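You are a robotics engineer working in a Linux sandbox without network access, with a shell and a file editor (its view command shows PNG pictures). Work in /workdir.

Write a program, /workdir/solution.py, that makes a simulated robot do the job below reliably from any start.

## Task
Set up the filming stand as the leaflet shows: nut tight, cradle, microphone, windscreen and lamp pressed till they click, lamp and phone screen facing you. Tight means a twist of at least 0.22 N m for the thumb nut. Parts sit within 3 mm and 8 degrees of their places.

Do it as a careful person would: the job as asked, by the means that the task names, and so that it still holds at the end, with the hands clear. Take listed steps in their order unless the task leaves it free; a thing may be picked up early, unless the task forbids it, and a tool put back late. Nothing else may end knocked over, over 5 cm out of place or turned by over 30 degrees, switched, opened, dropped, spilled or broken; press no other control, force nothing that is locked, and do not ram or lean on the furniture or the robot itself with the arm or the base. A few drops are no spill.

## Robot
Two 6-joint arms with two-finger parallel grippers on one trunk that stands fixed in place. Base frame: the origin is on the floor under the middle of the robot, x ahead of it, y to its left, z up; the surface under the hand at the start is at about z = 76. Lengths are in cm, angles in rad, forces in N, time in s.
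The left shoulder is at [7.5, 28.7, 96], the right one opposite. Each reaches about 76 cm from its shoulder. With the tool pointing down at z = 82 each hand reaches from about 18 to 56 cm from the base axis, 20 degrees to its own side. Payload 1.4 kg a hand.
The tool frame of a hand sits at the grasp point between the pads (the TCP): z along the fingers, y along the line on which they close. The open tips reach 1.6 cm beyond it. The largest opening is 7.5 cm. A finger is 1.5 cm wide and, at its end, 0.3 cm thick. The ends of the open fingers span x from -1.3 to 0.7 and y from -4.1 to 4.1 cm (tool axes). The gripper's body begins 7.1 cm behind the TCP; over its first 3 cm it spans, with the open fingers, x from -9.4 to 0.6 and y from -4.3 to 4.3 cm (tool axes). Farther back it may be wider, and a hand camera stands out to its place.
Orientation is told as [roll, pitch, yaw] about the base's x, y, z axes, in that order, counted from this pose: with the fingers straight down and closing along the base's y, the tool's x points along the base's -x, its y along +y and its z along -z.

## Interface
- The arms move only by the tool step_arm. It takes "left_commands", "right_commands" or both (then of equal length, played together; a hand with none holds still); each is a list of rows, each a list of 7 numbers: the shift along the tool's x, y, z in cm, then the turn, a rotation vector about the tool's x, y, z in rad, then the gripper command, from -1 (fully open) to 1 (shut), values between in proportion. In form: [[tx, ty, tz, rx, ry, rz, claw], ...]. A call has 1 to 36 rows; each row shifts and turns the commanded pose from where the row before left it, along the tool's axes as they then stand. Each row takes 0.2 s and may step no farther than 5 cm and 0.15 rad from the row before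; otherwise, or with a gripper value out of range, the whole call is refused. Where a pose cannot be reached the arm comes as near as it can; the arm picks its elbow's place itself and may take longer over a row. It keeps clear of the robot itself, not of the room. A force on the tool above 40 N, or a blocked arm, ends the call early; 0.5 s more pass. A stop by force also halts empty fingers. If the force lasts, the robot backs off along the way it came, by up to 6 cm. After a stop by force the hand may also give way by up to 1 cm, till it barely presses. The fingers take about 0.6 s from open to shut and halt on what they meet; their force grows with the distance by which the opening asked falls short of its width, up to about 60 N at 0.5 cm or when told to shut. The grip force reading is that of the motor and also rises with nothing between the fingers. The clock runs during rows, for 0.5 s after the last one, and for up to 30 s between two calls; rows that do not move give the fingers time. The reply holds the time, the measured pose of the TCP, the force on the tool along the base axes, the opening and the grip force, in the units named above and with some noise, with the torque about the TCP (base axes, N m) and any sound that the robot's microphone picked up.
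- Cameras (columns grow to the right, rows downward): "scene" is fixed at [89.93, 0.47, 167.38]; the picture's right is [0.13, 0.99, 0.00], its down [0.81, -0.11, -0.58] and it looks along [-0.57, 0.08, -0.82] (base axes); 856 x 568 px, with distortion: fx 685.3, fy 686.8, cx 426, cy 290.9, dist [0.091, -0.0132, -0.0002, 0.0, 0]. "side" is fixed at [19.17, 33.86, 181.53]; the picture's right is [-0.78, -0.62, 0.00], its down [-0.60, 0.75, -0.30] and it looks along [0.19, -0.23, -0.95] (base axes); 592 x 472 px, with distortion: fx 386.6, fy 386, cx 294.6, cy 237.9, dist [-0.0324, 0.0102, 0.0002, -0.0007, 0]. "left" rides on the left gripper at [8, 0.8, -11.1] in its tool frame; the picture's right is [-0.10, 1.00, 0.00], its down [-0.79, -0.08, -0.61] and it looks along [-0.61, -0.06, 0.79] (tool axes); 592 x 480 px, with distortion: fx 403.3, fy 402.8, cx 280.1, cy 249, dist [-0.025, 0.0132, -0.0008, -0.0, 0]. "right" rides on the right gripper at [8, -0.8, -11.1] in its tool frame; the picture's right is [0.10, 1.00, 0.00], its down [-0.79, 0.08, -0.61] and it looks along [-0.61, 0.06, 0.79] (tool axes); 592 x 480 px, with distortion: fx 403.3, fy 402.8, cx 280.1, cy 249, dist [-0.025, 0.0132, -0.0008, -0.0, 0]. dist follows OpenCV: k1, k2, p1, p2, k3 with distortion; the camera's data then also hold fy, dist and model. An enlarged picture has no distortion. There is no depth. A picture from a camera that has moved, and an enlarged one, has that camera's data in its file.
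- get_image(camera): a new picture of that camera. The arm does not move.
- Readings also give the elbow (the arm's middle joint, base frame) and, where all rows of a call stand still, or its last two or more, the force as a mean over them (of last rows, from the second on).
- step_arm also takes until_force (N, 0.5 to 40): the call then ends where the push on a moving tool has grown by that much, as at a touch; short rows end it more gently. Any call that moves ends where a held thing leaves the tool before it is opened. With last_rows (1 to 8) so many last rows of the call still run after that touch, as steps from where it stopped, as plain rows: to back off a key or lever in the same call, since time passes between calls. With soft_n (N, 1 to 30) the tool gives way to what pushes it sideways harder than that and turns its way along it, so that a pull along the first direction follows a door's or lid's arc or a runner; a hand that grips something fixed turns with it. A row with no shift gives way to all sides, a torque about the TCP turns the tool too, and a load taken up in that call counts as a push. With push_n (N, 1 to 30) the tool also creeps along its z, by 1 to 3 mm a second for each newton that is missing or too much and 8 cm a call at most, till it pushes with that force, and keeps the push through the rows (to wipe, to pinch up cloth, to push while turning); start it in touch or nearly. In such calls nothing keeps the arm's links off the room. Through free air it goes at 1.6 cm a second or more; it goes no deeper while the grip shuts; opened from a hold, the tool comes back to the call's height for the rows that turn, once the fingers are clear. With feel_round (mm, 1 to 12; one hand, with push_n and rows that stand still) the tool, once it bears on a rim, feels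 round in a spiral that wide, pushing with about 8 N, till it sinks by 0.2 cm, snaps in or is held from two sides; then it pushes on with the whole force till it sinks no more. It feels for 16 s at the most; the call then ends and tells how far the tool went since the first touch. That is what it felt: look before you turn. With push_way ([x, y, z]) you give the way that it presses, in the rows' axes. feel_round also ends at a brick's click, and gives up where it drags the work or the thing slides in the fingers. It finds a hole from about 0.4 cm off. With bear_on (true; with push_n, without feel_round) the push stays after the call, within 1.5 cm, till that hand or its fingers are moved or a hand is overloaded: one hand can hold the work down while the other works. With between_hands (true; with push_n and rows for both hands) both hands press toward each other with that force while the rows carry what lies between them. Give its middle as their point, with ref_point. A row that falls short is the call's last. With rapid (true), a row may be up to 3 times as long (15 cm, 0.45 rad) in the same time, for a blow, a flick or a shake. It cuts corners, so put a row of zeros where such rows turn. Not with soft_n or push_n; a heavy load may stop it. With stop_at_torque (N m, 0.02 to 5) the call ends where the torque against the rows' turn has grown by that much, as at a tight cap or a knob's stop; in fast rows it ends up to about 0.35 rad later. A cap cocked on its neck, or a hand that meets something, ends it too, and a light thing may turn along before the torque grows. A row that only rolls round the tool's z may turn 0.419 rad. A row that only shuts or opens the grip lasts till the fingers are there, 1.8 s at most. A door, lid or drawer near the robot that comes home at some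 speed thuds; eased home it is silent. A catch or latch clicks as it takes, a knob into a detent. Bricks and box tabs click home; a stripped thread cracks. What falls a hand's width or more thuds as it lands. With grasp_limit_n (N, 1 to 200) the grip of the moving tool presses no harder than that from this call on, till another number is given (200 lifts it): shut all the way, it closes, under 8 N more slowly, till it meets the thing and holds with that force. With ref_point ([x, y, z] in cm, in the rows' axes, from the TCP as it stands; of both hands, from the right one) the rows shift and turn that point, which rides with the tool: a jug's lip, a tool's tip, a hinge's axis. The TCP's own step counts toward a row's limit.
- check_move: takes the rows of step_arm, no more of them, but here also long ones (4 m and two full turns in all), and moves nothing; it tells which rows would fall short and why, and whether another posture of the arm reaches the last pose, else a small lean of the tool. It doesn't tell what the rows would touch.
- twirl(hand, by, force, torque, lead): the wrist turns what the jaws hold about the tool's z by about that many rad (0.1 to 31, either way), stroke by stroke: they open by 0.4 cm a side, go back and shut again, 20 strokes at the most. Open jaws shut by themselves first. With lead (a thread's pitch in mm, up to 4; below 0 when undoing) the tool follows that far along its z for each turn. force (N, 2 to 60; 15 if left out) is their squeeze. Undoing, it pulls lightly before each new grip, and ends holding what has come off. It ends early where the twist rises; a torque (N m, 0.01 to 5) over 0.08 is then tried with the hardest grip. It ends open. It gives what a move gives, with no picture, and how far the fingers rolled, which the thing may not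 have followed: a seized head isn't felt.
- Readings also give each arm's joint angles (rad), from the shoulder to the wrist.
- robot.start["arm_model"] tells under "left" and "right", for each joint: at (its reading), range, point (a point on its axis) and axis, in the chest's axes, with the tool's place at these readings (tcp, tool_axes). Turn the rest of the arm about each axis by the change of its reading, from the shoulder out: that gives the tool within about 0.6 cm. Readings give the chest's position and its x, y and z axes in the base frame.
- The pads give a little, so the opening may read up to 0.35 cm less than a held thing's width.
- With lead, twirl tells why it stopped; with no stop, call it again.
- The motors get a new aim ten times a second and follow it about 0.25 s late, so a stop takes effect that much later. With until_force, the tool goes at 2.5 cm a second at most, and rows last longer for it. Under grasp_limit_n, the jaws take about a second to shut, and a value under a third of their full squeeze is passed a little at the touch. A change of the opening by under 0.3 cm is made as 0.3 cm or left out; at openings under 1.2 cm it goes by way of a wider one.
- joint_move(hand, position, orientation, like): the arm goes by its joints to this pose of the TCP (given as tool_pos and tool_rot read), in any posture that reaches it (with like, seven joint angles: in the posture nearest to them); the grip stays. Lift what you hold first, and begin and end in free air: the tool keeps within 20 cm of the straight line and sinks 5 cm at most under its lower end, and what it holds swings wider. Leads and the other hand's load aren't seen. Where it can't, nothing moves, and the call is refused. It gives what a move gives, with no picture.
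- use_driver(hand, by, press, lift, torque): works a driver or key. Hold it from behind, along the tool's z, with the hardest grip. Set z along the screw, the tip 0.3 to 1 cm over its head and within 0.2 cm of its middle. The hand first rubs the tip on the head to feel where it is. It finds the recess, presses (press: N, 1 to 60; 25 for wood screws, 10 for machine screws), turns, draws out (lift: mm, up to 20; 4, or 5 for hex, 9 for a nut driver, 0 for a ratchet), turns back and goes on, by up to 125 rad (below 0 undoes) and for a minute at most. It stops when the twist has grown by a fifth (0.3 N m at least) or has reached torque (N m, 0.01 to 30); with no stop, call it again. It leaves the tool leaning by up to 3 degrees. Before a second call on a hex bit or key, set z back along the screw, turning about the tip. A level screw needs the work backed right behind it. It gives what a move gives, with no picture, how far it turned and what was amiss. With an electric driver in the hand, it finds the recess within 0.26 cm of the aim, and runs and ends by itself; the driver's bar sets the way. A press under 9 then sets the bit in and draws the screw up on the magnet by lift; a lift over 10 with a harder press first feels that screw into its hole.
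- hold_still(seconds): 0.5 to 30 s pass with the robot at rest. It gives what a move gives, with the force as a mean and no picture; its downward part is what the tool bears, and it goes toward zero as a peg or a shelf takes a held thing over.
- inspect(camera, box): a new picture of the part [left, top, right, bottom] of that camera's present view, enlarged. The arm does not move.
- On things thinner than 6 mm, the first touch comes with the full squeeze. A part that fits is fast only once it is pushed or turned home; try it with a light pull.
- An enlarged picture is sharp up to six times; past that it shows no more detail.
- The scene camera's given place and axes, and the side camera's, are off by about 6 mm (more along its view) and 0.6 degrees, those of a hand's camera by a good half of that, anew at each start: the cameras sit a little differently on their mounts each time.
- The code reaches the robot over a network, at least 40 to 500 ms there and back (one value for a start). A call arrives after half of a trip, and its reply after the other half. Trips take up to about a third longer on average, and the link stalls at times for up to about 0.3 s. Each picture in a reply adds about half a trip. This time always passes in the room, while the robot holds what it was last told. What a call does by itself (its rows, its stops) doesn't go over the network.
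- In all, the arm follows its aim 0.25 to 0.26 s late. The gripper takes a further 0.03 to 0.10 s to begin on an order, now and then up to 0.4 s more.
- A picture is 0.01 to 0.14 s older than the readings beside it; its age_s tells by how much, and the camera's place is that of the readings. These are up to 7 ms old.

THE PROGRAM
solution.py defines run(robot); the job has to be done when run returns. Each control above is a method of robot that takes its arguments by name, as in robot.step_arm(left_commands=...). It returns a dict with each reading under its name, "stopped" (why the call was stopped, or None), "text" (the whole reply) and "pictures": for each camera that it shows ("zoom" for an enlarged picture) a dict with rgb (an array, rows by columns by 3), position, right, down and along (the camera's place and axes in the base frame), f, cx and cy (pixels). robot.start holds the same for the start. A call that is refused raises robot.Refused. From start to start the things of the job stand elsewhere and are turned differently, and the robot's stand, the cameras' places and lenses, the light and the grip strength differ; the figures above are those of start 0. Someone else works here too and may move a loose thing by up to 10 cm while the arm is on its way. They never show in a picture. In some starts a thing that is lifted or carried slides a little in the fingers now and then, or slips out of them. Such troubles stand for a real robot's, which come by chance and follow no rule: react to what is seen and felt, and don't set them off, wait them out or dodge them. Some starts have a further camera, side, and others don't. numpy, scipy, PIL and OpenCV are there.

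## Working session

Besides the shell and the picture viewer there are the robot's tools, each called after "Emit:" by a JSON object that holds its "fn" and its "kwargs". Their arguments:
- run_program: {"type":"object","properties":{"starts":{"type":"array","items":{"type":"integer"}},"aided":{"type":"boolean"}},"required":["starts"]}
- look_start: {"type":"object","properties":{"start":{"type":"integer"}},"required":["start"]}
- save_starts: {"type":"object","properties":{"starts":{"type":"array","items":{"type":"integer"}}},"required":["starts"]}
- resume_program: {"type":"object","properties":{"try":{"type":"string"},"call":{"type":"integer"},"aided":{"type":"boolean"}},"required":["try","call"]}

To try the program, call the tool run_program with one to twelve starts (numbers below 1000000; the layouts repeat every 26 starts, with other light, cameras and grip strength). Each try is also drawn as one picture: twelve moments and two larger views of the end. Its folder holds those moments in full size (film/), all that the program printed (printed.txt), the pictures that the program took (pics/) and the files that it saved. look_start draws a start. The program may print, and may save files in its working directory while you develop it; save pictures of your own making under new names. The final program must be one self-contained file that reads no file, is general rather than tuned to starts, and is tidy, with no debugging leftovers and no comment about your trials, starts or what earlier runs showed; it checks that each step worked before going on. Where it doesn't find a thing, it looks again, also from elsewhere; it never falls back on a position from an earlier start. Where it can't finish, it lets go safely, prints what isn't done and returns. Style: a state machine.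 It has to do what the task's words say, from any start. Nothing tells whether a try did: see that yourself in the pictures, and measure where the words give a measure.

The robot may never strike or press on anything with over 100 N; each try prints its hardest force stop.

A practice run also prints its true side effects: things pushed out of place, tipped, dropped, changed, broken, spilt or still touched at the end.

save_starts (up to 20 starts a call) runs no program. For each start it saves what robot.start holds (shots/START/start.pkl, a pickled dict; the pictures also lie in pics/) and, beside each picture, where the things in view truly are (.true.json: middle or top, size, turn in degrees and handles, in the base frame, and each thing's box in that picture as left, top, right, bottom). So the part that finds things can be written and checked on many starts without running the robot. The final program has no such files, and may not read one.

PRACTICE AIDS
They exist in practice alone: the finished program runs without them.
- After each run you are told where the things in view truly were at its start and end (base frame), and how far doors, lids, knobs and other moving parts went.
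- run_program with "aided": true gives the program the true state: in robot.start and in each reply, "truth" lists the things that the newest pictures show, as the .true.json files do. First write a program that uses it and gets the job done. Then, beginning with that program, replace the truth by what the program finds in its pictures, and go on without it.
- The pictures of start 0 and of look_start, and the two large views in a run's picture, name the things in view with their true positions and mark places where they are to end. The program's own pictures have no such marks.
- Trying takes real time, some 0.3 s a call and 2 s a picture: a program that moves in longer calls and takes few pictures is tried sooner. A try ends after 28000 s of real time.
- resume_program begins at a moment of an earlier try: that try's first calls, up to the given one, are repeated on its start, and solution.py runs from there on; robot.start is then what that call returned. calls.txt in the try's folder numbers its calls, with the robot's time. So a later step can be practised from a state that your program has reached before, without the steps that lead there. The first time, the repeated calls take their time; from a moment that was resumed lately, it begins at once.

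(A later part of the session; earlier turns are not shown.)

```bash
cd /workdir; cat src/head.py src/kin.py src/shape.py src/parts.py src/hand.py
```

```text
"""Sets up the filming stand with two soft arms.

Every thing, camera and arm has a pose in one shared estimate (Belief), which is corrected by fitting the
things' edges to pictures (Fit). Arm drives a hand to a true pose against its joints' friction, Planner picks
grasps and ways, and Job is the state machine that works through the leaflet. Lengths are in cm.
"""
import itertools
import math
from collections import namedtuple

import cv2
import numpy as np
from scipy.spatial import ConvexHull
from scipy.spatial.transform import Rotation

HANDS = ('left', 'right')
X, Y, Z = np.eye(3)
TOOL_DOWN = np.diag([-1.0, 1.0, -1.0])


# ---------------------------------------------------------------- geometry (all of it takes stacks as well)

def skew(v):
    K = np.zeros(np.shape(v) + (3,))
    K[..., [2, 0, 1], [1, 2, 0]] = v
    return K - K.swapaxes(-1, -2)


def rot(vector):
    """Rotation matrix of a rotation vector."""
    K, half_turns = skew(vector), np.linalg.norm(vector, axis=-1)[..., None, None] / math.pi
    return np.eye(3) + np.sinc(half_turns) * K + 0.5 * np.sinc(half_turns / 2) ** 2 * K @ K


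def rotvec(matrix):
    return Rotation.from_matrix(matrix).as_rotvec()


def pose(position=(0, 0, 0), rotation=np.eye(3)):
    T = np.zeros(np.broadcast_shapes(np.shape(position)[:-1], np.shape(rotation)[:-2]) + (4, 4))
    T[..., :3, :3], T[..., :3, 3], T[..., 3, 3] = rotation, position, 1
    return T


def turn(axis, degrees):
    """Pose of a turn about an axis through the origin."""
    return pose(rotation=rot(np.radians(degrees)[..., None] * axis))


def inv(T):
    R = T[..., :3, :3].swapaxes(-1, -2)
    return pose(-(R @ T[..., :3, 3:])[..., 0], R)


def apply(T, points):
    """Points moved by a pose; a stack of poses gives a stack of point lists."""
    shift = T[..., :3, 3] if T.ndim == 2 or np.ndim(points) == 1 else T[..., None, :3, 3]
    return np.asarray(points, float) @ T[..., :3, :3].swapaxes(-1, -2) + shift


def screw(twist):
    """Pose reached along a twist (shift at the origin, rotation vector)."""
    K, angle = skew(twist[..., 3:]), np.linalg.norm(twist[..., 3:], axis=-1)[..., None, None] + 1e-4
    V = np.eye(3) + (1 - np.cos(angle)) / angle ** 2 * K + (angle - np.sin(angle)) / angle ** 3 * K @ K
    return pose((V @ twist[..., :3, None])[..., 0], rot(twist[..., 3:]))


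def adjoint(T):
    """Takes twists from a pose's own axes to those that it is given in."""
    A = np.zeros((6, 6))
    A[:3, :3] = A[3:, 3:] = T[:3, :3]
    A[:3, 3:] = skew(T[:3, 3]) @ T[:3, :3]
    return A


def between(A, B, shares):
    """Poses on the straight way from A to B."""
    shares = np.asarray(shares, float)[..., None]
    spin = rotvec(B[:3, :3] @ A[:3, :3].T)
    return pose(A[:3, 3] + shares * (B[:3, 3] - A[:3, 3]), rot(shares * spin) @ A[:3, :3])


def angle_between(A, B):
    cosine = ((A[..., :3, :3] * B[..., :3, :3]).sum((-1, -2)) - 1) / 2
    return np.degrees(np.arccos(np.clip(cosine, -1, 1)))


def length(v):
    return np.linalg.norm(v, axis=-1)


def unit(v):
    return np.asarray(v, float) / np.maximum(length(v), 1e-12)[..., None]


def wrap(angle):
    return (angle + math.pi) % (2 * math.pi) - math.pi


def tool_pose(position, heading=0.0, lean=0.0, roll=0.0):
    """Tool that leans from straight down toward the heading and is then rolled about its z (degrees)."""
    return pose(position) @ turn(Z, heading) @ turn(-Y, lean) @ pose(rotation=TOOL_DOWN) @ turn(Z, roll)


class Chain:
    """Kinematics of one arm, from the robot's own arm model."""
    USED = [0, 1, 3, 4, 5, 6]

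    def __init__(self, model, chest):
        self.zero = np.array(model['at'])[self.USED]
        self.limits = np.array(model['range'])[self.USED]
        self.points = np.array(model['point'])[self.USED] + chest
        self.axes = unit(np.array(model['axis'])[self.USED])
        u, _, vt = np.linalg.svd(np.array(model['tool_axes']).T)
        self.tool = pose(np.array(model['tcp']) + chest, u @ vt)
        a, b = self.axes[4:]
        self.wrist = self.points[4] + a * np.linalg.lstsq(np.c_[a, -b], self.points[5] - self.points[4], rcond=None)[0][0]

    def links(self, q):
        """The motion of each link from the model's posture."""
        R = rot((q - self.zero)[..., None] * self.axes)
        links = pose(self.points - (R @ self.points[..., None])[..., 0], R)
        for k in range(1, 6):
            links[..., k, :, :] = links[..., k - 1, :, :] @ links[..., k, :, :]
        return links

    def forward(self, q):
        return self.links(q)[..., 5, :, :] @ self.tool

    def twists(self, q):
        """The tool's twist for each joint's turn, as columns."""
        links = self.links(q)
        axes = (links[:, :3, :3] @ self.axes[..., None])[..., 0]
        points = (links[:, :3, :3] @ self.points[..., None])[..., 0] + links[:, :3, 3]
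        return np.c_[np.cross(points, axes), axes].T

    def inverse(self, T):
        """Joint angles for a tool pose, elbow up; the elbow comes out straight where it is out of reach."""
        p, w = self.points, self.axes
        radial = np.cross(w[1], Z)
        flat = lambda v: v @ radial - 1j * v[..., 2]
        motion = T @ inv(self.tool)
        wrist = apply(motion, self.wrist) - p[0]
        swing = wrap(np.arctan2(wrist[..., 1], wrist[..., 0]) - math.atan2(radial[1], radial[0]))
        back = rot(-swing[..., None] * Z)
        wrist, R = (back @ wrist[..., None])[..., 0] + p[0], back @ motion[..., :3, :3]
        pitch = np.angle(flat(R @ w[5]) / flat(w[5]))
        reach = flat(wrist - p[1]) - flat(self.wrist - p[3]) * np.exp(1j * pitch)
        upper, fore = flat(p[2] - p[1]), flat(p[3] - p[2])
        cosine = (abs(reach) ** 2 - abs(upper) ** 2 - abs(fore) ** 2) / (2 * abs(upper * fore))
        elbow = np.arccos(np.clip(cosine, -1, 1)) - np.angle(fore / upper)
        shoulder = np.angle(reach / (upper + fore * np.exp(1j * elbow)))
        R = rot(-pitch[..., None] * w[1]) @ R
        yaw = np.arctan2(R @ w[5] @ np.cross(w[4], w[5]), R @ w[5] @ w[5])
        spun = rot(-yaw[..., None] * w[4]) @ R @ w[4]
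        roll = np.arctan2(spun @ np.cross(w[5], w[4]), spun @ w[4])
        q = self.zero + np.stack([swing * w[0][2], shoulder, elbow, pitch - shoulder - elbow, yaw, roll], -1)
        return self.limits.mean(1) + wrap(q - self.limits.mean(1))

    def margin(self, q):
        """How far the joints keep from their ends, the elbow from straight and the wrist from its lock (rad)."""
        room = np.minimum(q - self.limits[:, 0], self.limits[:, 1] - q) - [0, 0, 0, 0, 0.2, 0]
        return np.minimum(room.min(-1), 0.6 * (q[..., 2] - 0.25))


# ---------------------------------------------------------------- shapes

DARK, LIGHT, RED, METAL, WOOD = range(5)
TONES = np.array([[-1, 0], [1, 0], [0, 1], [0, 0], [0, 0.6]])  # brightness and redness


def circle(radius, sides=48):
    a = np.arange(sides) * 2 * math.pi / sides
    return radius * np.c_[np.cos(a), np.sin(a)]


def rectangle(depth, width, corner=0.0, steps=4):
    quadrants = [(1, 1), (-1, 1), (-1, -1), (1, -1)]
    if not corner:
        return np.array(quadrants) * [depth / 2, width / 2]
    arc = np.linspace(0, math.pi / 2, steps + 1)
    return np.vstack([np.multiply(s, [depth / 2 - corner, width / 2 - corner])
                      + corner * np.c_[np.cos(arc + k * math.pi / 2), np.sin(arc + k * math.pi / 2)]
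                      for k, s in enumerate(quadrants)])


def inset(outline, by):
    """A convex outline with each side moved inward."""
    side = unit(np.roll(outline, -1, 0) - outline)
    inward = np.c_[-side[:, 1], side[:, 0]]
    before = np.roll(inward, 1, 0)
    return outline + by * (inward + before) / (1 + (inward * before).sum(1, keepdims=True))


def at_height(outline, z):
    return np.c_[outline, np.full(len(outline), float(z))]


def prism(outline, profile):
    """Rings of an outline, for a profile of (inset, height)."""
    return np.array([at_height(inset(outline, by), z) for by, z in profile])


def lathe(profile, sides=48):
    """Rings of a turned body, for a profile of (radius, height)."""
    return np.array([at_height(circle(r, sides), z) for r, z in profile])


def box(x, y, z):
    """Rings of a box with these spans."""
    return prism(rectangle(x[1] - x[0], y[1] - y[0]) + [np.mean(x), np.mean(y)], [(0, z[0]), (0, z[1])])


def rod(a, b, radius):
    """Rings of a rod from a to b."""
    axes = np.linalg.svd(np.subtract(b, a)[None])[2][1:]
    return np.array([end + circle(radius, 8) @ axes for end in (a, b)])


def rounded(bottom, top, radius):
    """Profile of a slab with rounded rims."""
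    arc = [(radius * (1 - math.sin(a)), radius * (1 - math.cos(a))) for a in np.linspace(0, math.pi / 2, 4)]
    return [(by, bottom + h) for by, h in arc] + [(by, top - h) for by, h in arc[::-1]]


class Shape:
    """A thing's edges (to find it in pictures), convex solids (for hiding and clearance) and points on them."""

    def __init__(self, grain=0.5):
        self.ends, self.normals = np.zeros((2, 0, 2, 3))
        self.tones, self.drawn = np.zeros((0, 2), int), np.zeros(0, bool)
        self.grain, self.solids, self.corners, self.cloud = grain, [], [], np.zeros((0, 3))

    def edges(self, a, b, left, right, tones, T, creases=True):
        """Edges from a to b, with the normals and tones of the faces to their left and right."""
        ends = np.stack([a, b], -2).reshape(-1, 2, 3)
        normals = np.stack([np.broadcast_to(n, np.shape(a)) for n in (left, right)], -2).reshape(-1, 2, 3)
        tones = np.stack([np.broadcast_to(t, np.shape(a)[:-1]) for t in tones], -1).reshape(-1, 2)
        sharp = creases & ((normals[:, 0] * normals[:, 1]).sum(1) < 0.55)
        self.drawn = np.r_[self.drawn, sharp | (tones[:, 0] != tones[:, 1])]
        self.ends = np.concatenate([self.ends, apply(T, ends)])
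        self.normals = np.concatenate([self.normals, normals @ T[:3, :3].T])
        self.tones = np.concatenate([self.tones, tones])
        return self

    def solid(self, rings, T=np.eye(4)):
        """The convex solid round these rings."""
        rings = apply(T, rings)
        points = rings.reshape(-1, 3)
        self.corners.append(points)
        planes = np.unique(ConvexHull(points).equations.round(3), axis=0)
        self.solids.append((planes, points.mean(0), length(points - points.mean(0)).max()))
        spans = [*zip(points, np.roll(rings, 1, 1).reshape(-1, 3)), *zip(points, rings[1:].reshape(-1, 3))]
        dense = np.vstack([np.linspace(a, b, 2 + int(length(b - a) / self.grain)) for a, b in spans])
        self.cloud = np.r_[self.cloud, dense[np.unique((dense / self.grain * 2).round(), axis=0, return_index=True)[1]]]
        return self

    def loft(self, rings, tone, T=np.eye(4), solid=True, base=None, creases=True):
        """A skin over rings, from the lowest up; base is the tone of a surface that it rises from."""
        ahead = np.roll(rings, -1, 1)
        faces = unit(np.cross(ahead[1:] - rings[:-1], rings[1:] - ahead[:-1]))
        band = np.broadcast_to(tone, len(faces))
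        cap = np.broadcast_to(Z, faces[:1].shape)
        skin = np.concatenate([-cap if base is None else cap, faces, cap])
        tones = np.r_[band[0] if base is None else base, band, band[-1]][:, None]
        self.edges(rings, ahead, skin[1:], skin[:-1], (tones[1:], tones[:-1]), T, creases)
        self.edges(rings[:-1], rings[1:], np.roll(faces, 1, 1), faces, (band[:, None], band[:, None]), T, creases)
        return self.solid(rings[:, ::max(1, rings.shape[1] // 16)], T) if solid else self

    def mark(self, outline, z, inside, outside, T=np.eye(4)):
        """A patch or a hole's rim on a face that looks up."""
        ring = at_height(outline, z)
        return self.edges(ring, np.roll(ring, -1, 0), Z, Z, (inside, outside), T)

    def hides(self, eye, points, grow=-0.04):
        """Which points are hidden from the eye (both in the shape's frame)."""
        hidden = np.zeros(len(points), bool)
        rays = points - eye
        ways = unit(rays)
        for planes, middle, radius in self.solids:
            offset = middle - eye
            near = np.flatnonzero(offset @ offset - np.maximum(ways @ offset, 0) ** 2 < (radius + abs(grow)) ** 2)
            if len(near):
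                slope = rays[near] @ planes[:, :3].T
                cut = (grow - planes[:, 3] - planes[:, :3] @ eye) / np.where(np.abs(slope) < 1e-9, 1e-9, slope)
                enter = np.where(slope <= -1e-9, cut, 0).max(1)
                leave = np.where(slope > -1e-9, cut, 1).min(1)
                hidden[near] |= np.maximum(enter, 0) < np.minimum(leave, 1)
        return hidden

    def distance(self, points, most=4.0):
        """About how far the nearest of these points (in the shape's frame) lies outside it."""
        low, high = self.cloud.min(0) - most, self.cloud.max(0) + most
        points = points[((points > low) & (points < high)).all(1)]
        for planes, middle, radius in self.solids:
            near = points[length(points - middle) < radius + max(most, 0)]
            if len(near):
                most = min(most, (near @ planes[:, :3].T + planes[:, 3]).max(1).min())
        return most


# ---------------------------------------------------------------- the kit (z is up from each part's base)

POST, RING = np.array([2.8, 0, 0]), np.array([-2.8, 0, 1.43])  # on the foot
UPRIGHT = turn(-Y, 90)  # stands a slab on its edge, its face toward -x
EGG = np.array([[1.65 * math.sin(a) * (1 - 0.22 * math.cos(a)), -2.5 * math.cos(a)] for a in np.arange(16) * math.pi / 8])


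def wedge(near, far, depth):
    return np.array([[depth, far], [-depth, near], [-depth, -near], [depth, -far]]) / 2


def board_shape():
    shape = Shape(1.0).loft(box((-17, 17), (-43, 43), (-0.9, 0)), METAL)
    for y in (7, -9):
        shape.loft(prism(rectangle(5.95, 0.95), [(0, 0), (0, 0.93), (0.1, 1.03)]), WOOD, pose([-12, y, 0]), base=METAL)
    for T, outline, hole in ((pose([-4, -22, 0]), rectangle(3.2, 4.4), rectangle(1.13, 1.13)),
                             (pose([-4, 18, 0]), rectangle(3.2, 3.2), circle(0.47))):
        shape.loft(prism(outline, [(0, 0), (0, 1.21)]), WOOD, T, base=METAL).mark(hole, 1.21, DARK, METAL, T)
    shape.loft(prism(rectangle(9.2, 2.8), [(0, 0), (0, 2.2)]), WOOD, pose([7.5, -32, 0]), base=METAL)
    return shape.loft(lathe([(2.17, 0), (2.17, 1.18)]), WOOD, pose([7, 30, 0]), base=METAL)


def foot_shape():
    T = pose(POST)
    shape = Shape().loft(prism(rectangle(12, 19, 1.82), rounded(0, 1.43, 0.16)), DARK)
    shape.loft(lathe([(1.99, 1.43), (1.99, 1.82), (1.29, 2.23)]), DARK, T, base=DARK)
    shape.loft(lathe([(1.29, 2.23), (1.29, 5.97), (1.19, 6.07)]), DARK, T, base=DARK)
    shape.loft(prism(wedge(1.88, 1.15, 1.42), [(0, 6.07), (0, 6.76), (0.1, 7.03)]), METAL, T, base=DARK)
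    shape.loft(lathe([(0.59, 7.03), (0.59, 9.0)]), METAL, T, base=METAL)
    shape.loft(prism(rectangle(0.545, 1.0), [(0, 9.2), (0, 11.25), (0.08, 11.4)]), METAL, T, base=METAL)
    rim = prism(EGG, [(-0.37, 0), (-0.37, 0.4), (-0.05, 0.4), (-0.05, 0), (0.3, 0)])
    return shape.loft(rim, [RED, RED, RED, DARK], pose(RING), solid=False, base=DARK)


def remote_shape():
    return Shape().loft(prism(EGG, [(0, 0), (0, 1.17)]), LIGHT).mark(circle(0.8) + [0, 0.71], 1.24, RED, LIGHT)


def bar_shape():
    outline = np.array([[1.5, -15.9], [1.5, 11.3], [0.8, 11.9], [-0.8, 11.9], [-1.5, 11.3], [-1.5, -15.9]])
    shape = Shape().loft(prism(outline, [(0, 0), (0, 1)]), METAL)
    shape.mark(wedge(2.01, 1.26, 1.48), 1, DARK, METAL).mark(rectangle(1.15, 1.15) + [0, -13.47], 1, DARK, METAL)
    for radius, inside, outside in ((1.06, RED, METAL), (0.55, METAL, RED), (0.435, DARK, METAL)):
        shape.mark(circle(radius) + [0, 10.5], 1.02, inside, outside)
    return shape


def nut_shape():
    return Shape().loft(lathe([(1.61, 0), (1.73, 0.12), (1.73, 1.4), (1.61, 1.52)]), RED).mark(circle(0.62), 1.52, DARK, METAL)


def cradle_shape():
    shape = Shape().loft(prism(rectangle(1.59, 7.9), [(0, 0), (0, 3.16)]), DARK).mark(rectangle(0.92, 7.28), 3.16, DARK, METAL)
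    return shape.loft(prism(rectangle(1.11, 1.11), [(0.07, -0.91), (0, -0.66), (0, 0)]), METAL)


def microphone_shape():
    body = lathe([(0.95, 0), (1.03, 0.08), (1.03, 3.02), (1.03, 3.33), (1.03, 3.94), (0.95, 4.02)])
    shape = Shape().loft(body, [DARK, DARK, RED, DARK, DARK]).loft(lathe([(0.29, -0.9), (0.36, -0.71), (0.36, 0)]), METAL)
    return shape.loft(lathe([(0.8, 4.02), (0.8, 5.78), (0.52, 6.22)]), METAL, base=DARK)


def windscreen_shape():
    return Shape().loft(lathe([(1.5, 0), (1.7, 0.3), (1.7, 2.19), (1.55, 3.1), (1.09, 3.77), (0.05, 4.0)]), RED)


def phone_shape():
    T = pose(7.35 * Z) @ UPRIGHT
    shape = Shape().loft(prism(rectangle(14.7, 7.2, 0.33, 3), rounded(-0.4, 0.4, 0.31)), RED, T)
    return shape.mark(rectangle(14.0, 6.95), 0.4, DARK, RED, T)


def lamp_shape():
    T = pose(11.35 * Z) @ UPRIGHT
    outer = [(7.72, -0.96), (7.92, -0.88), (8.0, -0.68), (8.0, 0.39), (8.0, 0.65), (7.88, 0.94), (7.59, 1.06)]
    rings = lathe([(5.89, -0.96), *outer, *[(13.61 - r, z) for r, z in outer[::-1]]], 64)
    shape = Shape(0.8).loft(rings, [DARK] * 4 + [LIGHT] * 7 + [DARK] * 3, T, solid=False, creases=False)
    for k in range(0, 64, 4):
        shape.solid(rings[[1, 3, 5, 7, 8, 10, 12, 14]][:, [k, (k + 4) % 64]].swapaxes(0, 1), T)
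    return shape.loft(lathe([(1.18, 0), (1.18, 3.2)]), DARK)


# ---------------------------------------------------------------- the robot's own shapes

FINGER = np.array([  # sections from root to tip: pad and back on the camera's side, then back and pad on the far side
    [(0.70, 0.23, -5.20), (0.52, 2.62, -5.56), (-6.73, 1.20, -5.09), (-6.73, 0.34, -5.09)],
    [(0.70, 0.05, -1.50), (0.51, 0.76, -1.07), (-3.30, 0.50, -1.32), (-3.30, 0.10, -1.32)],
    [(0.59, 0.00, 0.35), (0.48, 0.51, 0.42), (-1.87, 0.30, 0.25), (-1.87, 0.01, 0.25)],
    [(0.43, 0.00, 1.66), (0.50, 0.27, 1.69), (-0.61, 0.20, 1.66), (-0.61, 0.01, 1.66)]])
FINGER_ROOT = np.array([[(0.8, 0.3, -7.0), (0.8, 3.0, -7.0), (-9.4, 2.4, -7.0), (-9.4, 0.3, -7.0)],
                        [(0.8, 0.3, -5.7), (0.8, 3.0, -5.7), (-9.4, 2.4, -5.7), (-9.4, 0.3, -5.7)], FINGER[0]])
OPEN = 7.5


def finger_shape(side):
    rings, root = (r[:, ::side] * [1, side, 1] for r in (FINGER, FINGER_ROOT))
    shape = Shape(0.45).loft(rings, METAL, solid=False, creases=False)
    for k in range(len(rings) - 1):
        shape.solid(rings[k:k + 2])
    shape.grain = 1.0
    return shape.solid(root)


def palm_shape(camera):
    """Rail, motor and camera, in the tool's frame."""
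    shape = Shape(1.0).solid(box((-9.0, 0.8), (-4.7, 4.7), (-9.0, -6.9))).solid(box((-10.0, -7.0), (-1.8, 1.8), (-12.0, -8.8)))
    shape.solid(rod((-4.4, 0, -8.8), (-4.4, 0, -21.0), 3.2))
    shape.solid(box((-1.1, 1.1), (-1.1, 1.1), (-2.3, -0.1)), camera)
    return shape.solid(rod((-2, 0, -11.8), apply(camera, -1.8 * Z), 0.6))


def link_shapes(chain):
    """Upper arm, forearm and wrist housing, where they lie in the arm model's posture."""
    _, shoulder, elbow, pitch = chain.points[:4]
    across, outward = chain.axes[1], -chain.axes[4]
    fore = unit(pitch - elbow)
    upper = Shape(2.5).solid(rod(shoulder, elbow, 4.2))
    forearm = Shape(2.0).solid(rod(elbow + 5 * np.cross(fore, across), pitch, 3.8)).solid(rod(elbow - 4 * across, elbow + 4 * across, 5.5))
    housing = Shape(1.2).solid(rod(pitch - 3.8 * across, pitch + 3.8 * across, 3.5))
    housing.solid(rod(chain.wrist + 3.3 * outward, chain.wrist + 9.5 * outward, 3.3))
    return upper, forearm, housing.solid(rod(pitch, chain.wrist + 5.5 * outward, 3.2))
```

```bash
cd /workdir; cat src/belief.py src/vision.py
```

```text
# ---------------------------------------------------------------- what is known of all poses

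class Belief:
    """A tree of frames, with the joint covariance of six error terms for each."""

    def __init__(self):
        self.frames, self.covariance = [], np.zeros((0, 0))

    def add(self, frame):
        self.frames.append(frame)
        self.covariance = np.pad(self.covariance, (0, 6))
        return slice(len(self.covariance) - 6, len(self.covariance))

    def values(self):
        return [frame.value for frame in self.frames]

    def set(self, values, step=None):
        """Takes up earlier values, changed by a step in the error terms."""
        for frame, value in zip(self.frames, values):
            frame.value = value
            if step is not None and step[frame.slot].any():
                frame.nudge(step[frame.slot])
        self.refresh()

    def refresh(self):
        for frame in sorted(self.frames, key=lambda f: len(f.line())):
            frame.T = frame.local() if frame.parent is None else frame.parent.T @ frame.local()

    def spread(self, frame, other, point):
        """How uncertain a point of one frame is against another frame, along x, y and z."""
        J = np.c_[np.eye(3), -skew(point)] @ (frame.jacobian() - other.jacobian())
        return np.sqrt(np.maximum(np.diag(J @ self.covariance @ J.T), 0))


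class Frame:
    """A pose that rides on another; with a shape it is a thing. Its error is a twist in its parent's axes."""

    def __init__(self, belief, name, parent=None, value=np.eye(4), shape=None, blur=-0.04):
        self.belief, self.name, self.parent, self.value, self.shape, self.blur = belief, name, parent, value, shape, blur
        self.slot = belief.add(self)
        self.T = self.basis() @ self.local()

    @property
    def position(self):
        return self.T[:3, 3]

    def basis(self):
        return np.eye(4) if self.parent is None else self.parent.T

    def line(self):
        """This frame and all that it rides on."""
        return [self] + (self.parent.line() if self.parent else [])

    def local(self):
        return self.value

    def nudge(self, step):
        self.value = screw(step) @ self.value

    def twists(self):
        return adjoint(self.basis())

    def jacobian(self):
        """Its twist in the base frame for each of the belief's error terms."""
        J = np.zeros((6, len(self.belief.covariance)))
        for frame in self.line():
            J[:, frame.slot] = frame.twists()
        return J

    def loosen(self, shift, degrees, about=None):
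        """Adds doubt, along and about the axes of a pose (by default the base's axes at its own place)."""
        spreads = np.r_[np.broadcast_to(shift, 3), np.radians(np.broadcast_to(degrees, 3))]
        A = adjoint(inv(self.basis()) @ (pose(self.position) if about is None else about)) * spreads
        self.belief.covariance[self.slot, self.slot] += A @ A.T
        return self

    def fade(self, keep):
        """Keeps only this share of its error's ties to the rest."""
        self.belief.covariance[self.slot] *= keep
        self.belief.covariance[:, self.slot] *= keep

    def put(self, parent, T):
        """Sets it at a pose in the base frame, riding on a parent and free of doubt."""
        self.parent = parent
        self.value = inv(self.basis()) @ T
        self.fade(0)
        self.belief.refresh()
        return self


class Flange(Frame):
    """Where the joints put the tool; its value is what each joint is off from its reading."""

    def __init__(self, belief, parent, chain, doubt):
        self.chain, self.reading = chain, chain.zero
        super().__init__(belief, 'flange', parent, np.zeros(6))
        belief.covariance[self.slot, self.slot] = np.diag(np.radians(doubt) ** 2)

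    def local(self):
        return self.chain.forward(self.reading + self.value)

    def nudge(self, step):
        self.value = self.value + step

    def twists(self):
        return adjoint(self.basis()) @ self.chain.twists(self.reading + self.value)


# ---------------------------------------------------------------- seeing

EDGE_NOISE = 1.2  # pixels


def camera_pose(picture):
    u, _, vt = np.linalg.svd(np.c_[picture['right'], picture['down'], picture['along']])
    return pose(picture['position'], u @ vt)


class Lens:
    """The geometry of a picture from a camera frame."""

    def __init__(self, picture, camera):
        self.camera, self.f, self.size = camera, float(picture['f']), np.array(np.shape(picture['rgb'])[1::-1])
        self.centre = np.array([picture['cx'], picture['cy']], float) - 0.5

    def project(self, points):
        p = apply(inv(self.camera.T), points)
        return self.centre + self.f * p[..., :2] / np.maximum(p[..., 2:], 0.5), p[..., 2]

    def shows(self, points, others=(), border=4):
        """Which points lie in the picture with none of the other things before them."""
        uv, depth = self.project(points)
        shown = (depth > 3) & (uv > border).all(-1) & (uv < self.size - 1 - border).all(-1)
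        for other in others:
            seen, back = np.flatnonzero(shown), inv(other.T)
            shown[seen] = ~other.shape.hides(apply(back, self.camera.position), apply(back, points[seen]), other.blur)
        return shown


class View(Lens):
    """One picture, without distortion."""

    def __init__(self, picture, camera):
        super().__init__(picture, camera)
        rgb = np.asarray(picture['rgb'], np.uint8)
        if 'dist' in picture:
            lens = lambda fy: np.array([[self.f, 0, self.centre[0]], [0, fy, self.centre[1]], [0, 0, 1]])
            maps = cv2.initUndistortRectifyMap(lens(picture.get('fy', self.f)), np.array(picture['dist'], float), None,
                                               lens(self.f), tuple(map(int, self.size)), cv2.CV_32FC1)
            rgb = cv2.remap(rgb, *maps, cv2.INTER_CUBIC, borderMode=cv2.BORDER_REPLICATE)
        self.rgb = cv2.GaussianBlur(rgb.astype(np.float32), (0, 0), 0.7)
        self.maps = {}

    def colours(self, uv):
        flat = np.asarray(uv, np.float32).reshape(-1, uv.shape[-2], 2)
        return cv2.remap(self.rgb, flat, None, cv2.INTER_LINEAR, borderMode=cv2.BORDER_REPLICATE).reshape(*uv.shape[:-1], 3)

    def response(self, kind, direction, slack):
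        """How well each pixel shows an edge of this kind (0 any, 1 brighter, 2 redder) and direction."""
        key = (kind, direction, slack)
        if key in self.maps:
            return self.maps[key]
        if 'slopes' not in self.maps:
            log = np.log(cv2.GaussianBlur(self.rgb, (0, 0), 0.7) + 14)
            channels = log.mean(2), (log[..., 0] - log[..., 1]) * 1.5
            self.maps['slopes'] = [[cv2.Sobel(c, cv2.CV_32F, *d) / 8 for d in ((1, 0), (0, 1))] for c in channels]
        if slack:
            step = max(1, slack // 2)
            wide = cv2.dilate(self.response(kind, direction, 0), np.ones((slack + 1 | 1,) * 2, np.uint8))
            small = cv2.resize(wide, None, fx=1 / step, fy=1 / step, interpolation=cv2.INTER_AREA)
            result = cv2.GaussianBlur(small, (0, 0), 0.5 * slack / step)
        elif kind:
            gx, gy = self.maps['slopes'][kind - 1]
            angle = direction * math.pi / 8
            along = np.maximum(gx * math.cos(angle) + gy * math.sin(angle), 0)
            power = gx * gx + gy * gy + 1e-8
            aligned = along * along / power
            result = aligned * aligned * aligned * power / (power + (0.035 if kind == 1 else 0.05) ** 2)
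        else:
            result = np.maximum.reduce([self.response(k, d % 16, 0) for k in (1, 2) for d in (direction, direction + 8)])
        self.maps[key] = result
        return result


class Outline:
    """The points of a thing's edges that a view should show."""

    def __init__(self, view, body, others=(), spacing=7.0, border=4):
        self.view, self.body, shape = view, body, body.shape
        eye = apply(inv(body.T), view.camera.position)
        facing = np.einsum('nkc,nc->nk', shape.normals, unit(eye - shape.ends.mean(1)))
        front = facing > 0
        contour = front[:, 0] != front[:, 1]
        keep = np.flatnonzero(contour | (shape.drawn & (facing.min(1) > 0.1)))
        ends = apply(inv(view.camera.T) @ body.T, shape.ends[keep])
        depth = np.maximum(ends[..., 2].mean(1), 8)
        spans = view.f * length(np.cross(ends[:, 1] - ends[:, 0], unit(ends.mean(1)))) / depth + 1e-9
        total = np.r_[0, np.cumsum(spans)]
        marks = np.arange(spacing / 2, total[-1], spacing)
        k = np.searchsorted(total, marks) - 1
        a, b = shape.ends[keep[k], 0], shape.ends[keep[k], 1]
        points = a + (b - a) * ((marks - total[k]) / spans[k])[:, None]
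        seen = np.flatnonzero(view.shows(apply(body.T, points), [o for o in others if o is not body], border))
        seen = seen[~shape.hides(eye, points[seen])]
        edge = keep[k[seen]]
        self.points, self.tangents = points[seen], unit(b - a)[seen]
        contrast = (TONES[shape.tones[edge]] * (front[edge] * [1, -1])[..., None]).sum(1)
        self.kind = np.where(contrast[:, 1] != 0, 2, np.where(contrast[:, 0] != 0, 1, 0))
        self.sign = np.where(np.where(self.kind == 2, contrast[:, 1], contrast[:, 0]) < 0, -1.0, 1.0)
        self.weight = np.where(contour[edge] | (self.kind > 0), 1.0, 0.4)

    def __len__(self):
        return len(self.points)

    def place(self):
        """Pixels, edge normals (toward the brighter or redder side) and pixel motion for a twist of the thing."""
        world = apply(self.body.T, self.points)
        self.uv, depth = self.view.project(world)
        axes = self.view.camera.T[:3, :3].T
        slope = (self.uv - self.view.centre)[..., None] * axes[2]
        motion = (self.view.f * axes[:2] - slope) / np.maximum(depth, 0.5)[:, None, None]
        self.motion = np.concatenate([motion, -motion @ skew(world)], 2)
        along = unit(np.einsum('nij,nj->ni', motion, self.tangents @ self.body.T[:3, :3].T))
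        self.normal = np.c_[along[:, 1], -along[:, 0]] * self.sign[:, None]
        return self

    def candidates(self, reach):
        """The strongest edges across each point: their pixels and strengths."""
        across = np.arange(-reach - 2, reach + 3.0)
        along = np.array([-2.0, 0, 2])[:, None, None, None] * np.c_[-self.normal[:, 1], self.normal[:, 0]][:, None]
        colour = self.view.colours(self.uv[:, None] + across[:, None] * self.normal[:, None] + along).mean(0)
        step, level = colour[:, 2:] - colour[:, :-2], (colour[:, 2:] + colour[:, :-2]) / 2
        size, change = length(step), step / (level + 14)
        agrees = np.where(self.kind[:, None] == 2, change[..., 0] - change[..., 1], change.sum(2)) > 0
        contrast = length(change)[:, 1:-1]
        before, here, after = size[:, :-2], size[:, 1:-1], size[:, 2:]
        strength = contrast ** 2 / (contrast ** 2 + 0.11 ** 2) * ((here >= before) & (here > after) & (here > 3.5))
        strength *= np.where(agrees[:, 1:-1] | (self.kind[:, None] == 0), 1.0, np.where(self.kind == 1, 0.4, 0.1)[:, None])
        offset = across[2:-2] + 0.5 * (before - after) / np.minimum(before - 2 * here + after, -1e-6) * (strength > 0)
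        best = np.argsort(-strength, 1)[:, :4]
        self.strengths = np.take_along_axis(strength, best, 1)
        self.found = self.uv[:, None] + np.take_along_axis(offset, best, 1)[..., None] * self.normal[:, None]
        return self

    def misfit(self, tolerance):
        """Distance to the likeliest edge (pixels), and how far it is to be trusted."""
        gaps = ((self.found - self.uv[:, None]) * self.normal[:, None]).sum(2)
        trust = self.strengths / (1 + (gaps / tolerance) ** 2) ** 2
        rows, best = np.arange(len(gaps)), trust.argmax(1)
        return gaps[rows, best], trust[rows, best]


class Fit:
    """Changes the belief, within its doubts, till the things' edges lie on those in the views."""

    def __init__(self, belief, views, bodies, others=()):
        self.belief, self.home, self.others = belief, belief.values(), others
        self.pairs = [(v, b) for v in views for b in bodies if len(Outline(v, b, others, 9.0, -15)) > 2]
        doubts, ways = np.linalg.eigh(belief.covariance)
        root = ways * np.sqrt(np.maximum(doubts, 0))
        twists = [(b.jacobian() - v.camera.jacobian()) @ root for v, b in self.pairs]
        _, sizes, ways = np.linalg.svd(np.vstack([np.zeros((1, len(root))), *twists]), full_matrices=False)
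        ways = ways[:max(1, (sizes > 1e-6).sum())].T
        self.root, self.twists = root @ ways, {pair: t @ ways for pair, t in zip(self.pairs, twists)}
        self.state, self.information = np.zeros(ways.shape[1]), np.eye(ways.shape[1])
        self.quality, self.shares = 0.0, {}

    def set(self, state):
        self.state = state
        self.belief.set(self.home, self.root @ state)

    def outlines(self, spacing, border=4):
        made = (Outline(view, body, self.others, spacing, border) for view, body in self.pairs)
        return [o.place() for o in made if len(o) > 1]

    def guesses(self, count):
        """Likely states from a random search that narrows step by step."""
        rng, parts, outlines = np.random.default_rng(0), [], self.outlines(7.0, -15)
        for o in outlines:
            pick = np.flatnonzero(rng.random(len(o)) < max(320 / sum(map(len, outlines)), 25 / len(o)))
            direction = np.round(np.arctan2(o.normal[:, 1], o.normal[:, 0]) * 8 / math.pi).astype(int)
            group = o.kind * 16 + direction % np.where(o.kind, 16, 8)
            parts.append((o.view, o.uv[pick], o.motion[pick] @ self.twists[o.view, o.body], group[pick], o.weight[pick]))
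        if not parts:
            return []
        rows = np.vstack([part[2].reshape(-1, len(self.state)) for part in parts])
        spread, ways = np.linalg.eigh(rows.T @ rows / len(rows))
        spread = np.sqrt(np.maximum(spread, 1e-9))
        if spread.max() < 1.5:
            return []
        spread, ways = spread[spread > 0.8], ways[:, spread > 0.8]
        states = np.vstack([0 * spread, 1.2 * rng.standard_normal((2500, len(spread)))])
        for slack in [s for s in (24, 14, 8, 4, 2) if s < max(0.7 * spread.max(), 5)]:
            scores = np.zeros(len(states))
            for view, uv, jacobian, groups, weight in parts:
                moved = (uv[..., None] + jacobian @ ways @ states.T + 0.5) / max(1, slack // 2)
                for g in np.unique(groups):
                    image, k = view.response(g // 16, g % 16, slack), groups == g
                    u, v = moved[k, 0].astype(int), moved[k, 1].astype(int)
                    inside = (u >= 0) & (v >= 0) & (u < image.shape[1]) & (v < image.shape[0])
                    scores += weight[k] @ np.where(inside, image[v * inside, u * inside], 0.2)
            scores = scores / sum(part[4].sum() for part in parts) - 0.006 * (states ** 2).sum(1)
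            order = np.argsort(-scores)[:400]
            pixels, free, kept = states[order] * spread, np.ones(len(order), bool), []
            while free.any() and len(kept) < 24:
                kept.append(np.argmax(free))
                free &= length(pixels - pixels[kept[-1]]) > max(0.5 * slack, 2.5)
            best = states[order[kept]]
            jitter = rng.standard_normal((60, *best.shape)) * np.minimum(0.4 * slack / spread, 0.6)
            states = np.vstack([best, *(best + jitter * rng.uniform(0.3, 1.2, (60, 1, 1)))])
        return list(best[:count] @ ways.T)

    def refine(self, tolerances, spacing):
        """Robust least squares from the present state; gives the share of the edges that is borne out."""
        self.quality, self.shares = 0.0, {}
        for tolerance in tolerances:
            outlines = [o.candidates(int(2 * tolerance + 2)) for o in self.outlines(spacing)]
            for _ in range(3):
                self.information, pull = np.eye(len(self.state)), -self.state
                for o in outlines:
                    gaps, trust = o.misfit(tolerance)
                    rows = np.einsum('ni,nij->nj', o.normal, o.motion) @ self.twists[o.view, o.body]
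                    weighted = rows.T * trust * o.weight * spacing / 7 / (EDGE_NOISE * tolerance) ** 2
                    self.information, pull = self.information + weighted @ rows, pull + weighted @ gaps
                self.set(self.state + np.linalg.solve(self.information, pull))
                outlines = [o.place() for o in outlines]
        for o in outlines:
            self.shares[o.body] = self.shares.get(o.body, 0) + np.array([o.misfit(1.8)[1] @ o.weight, o.weight.sum()])
        got, of = sum(self.shares.values(), np.zeros(2))
        self.quality = got / (of + 4)
        return self.quality

    def solve(self, count=3):
        """Searches, refines the best guesses and keeps the one that the views bear out best."""
        results = []
        for guess in [self.state, *self.guesses(count)]:
            self.set(guess)
            results.append((self.refine((3.5, 2.0, 1.3), 12.0) - 0.003 * self.state @ self.state, self.state))
        self.set(max(results, key=lambda r: r[0])[1])
        self.refine((1.6, 1.0), 6.0)
        return self

    def share(self, body):
        got, of = self.shares.get(body, (0, 0))
        return got / (of + 4)

    def keep(self):
        self.belief.covariance -= self.root @ (np.eye(len(self.state)) - np.linalg.inv(self.information)) @ self.root.T

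    def drop(self):
        self.belief.set(self.home)
```

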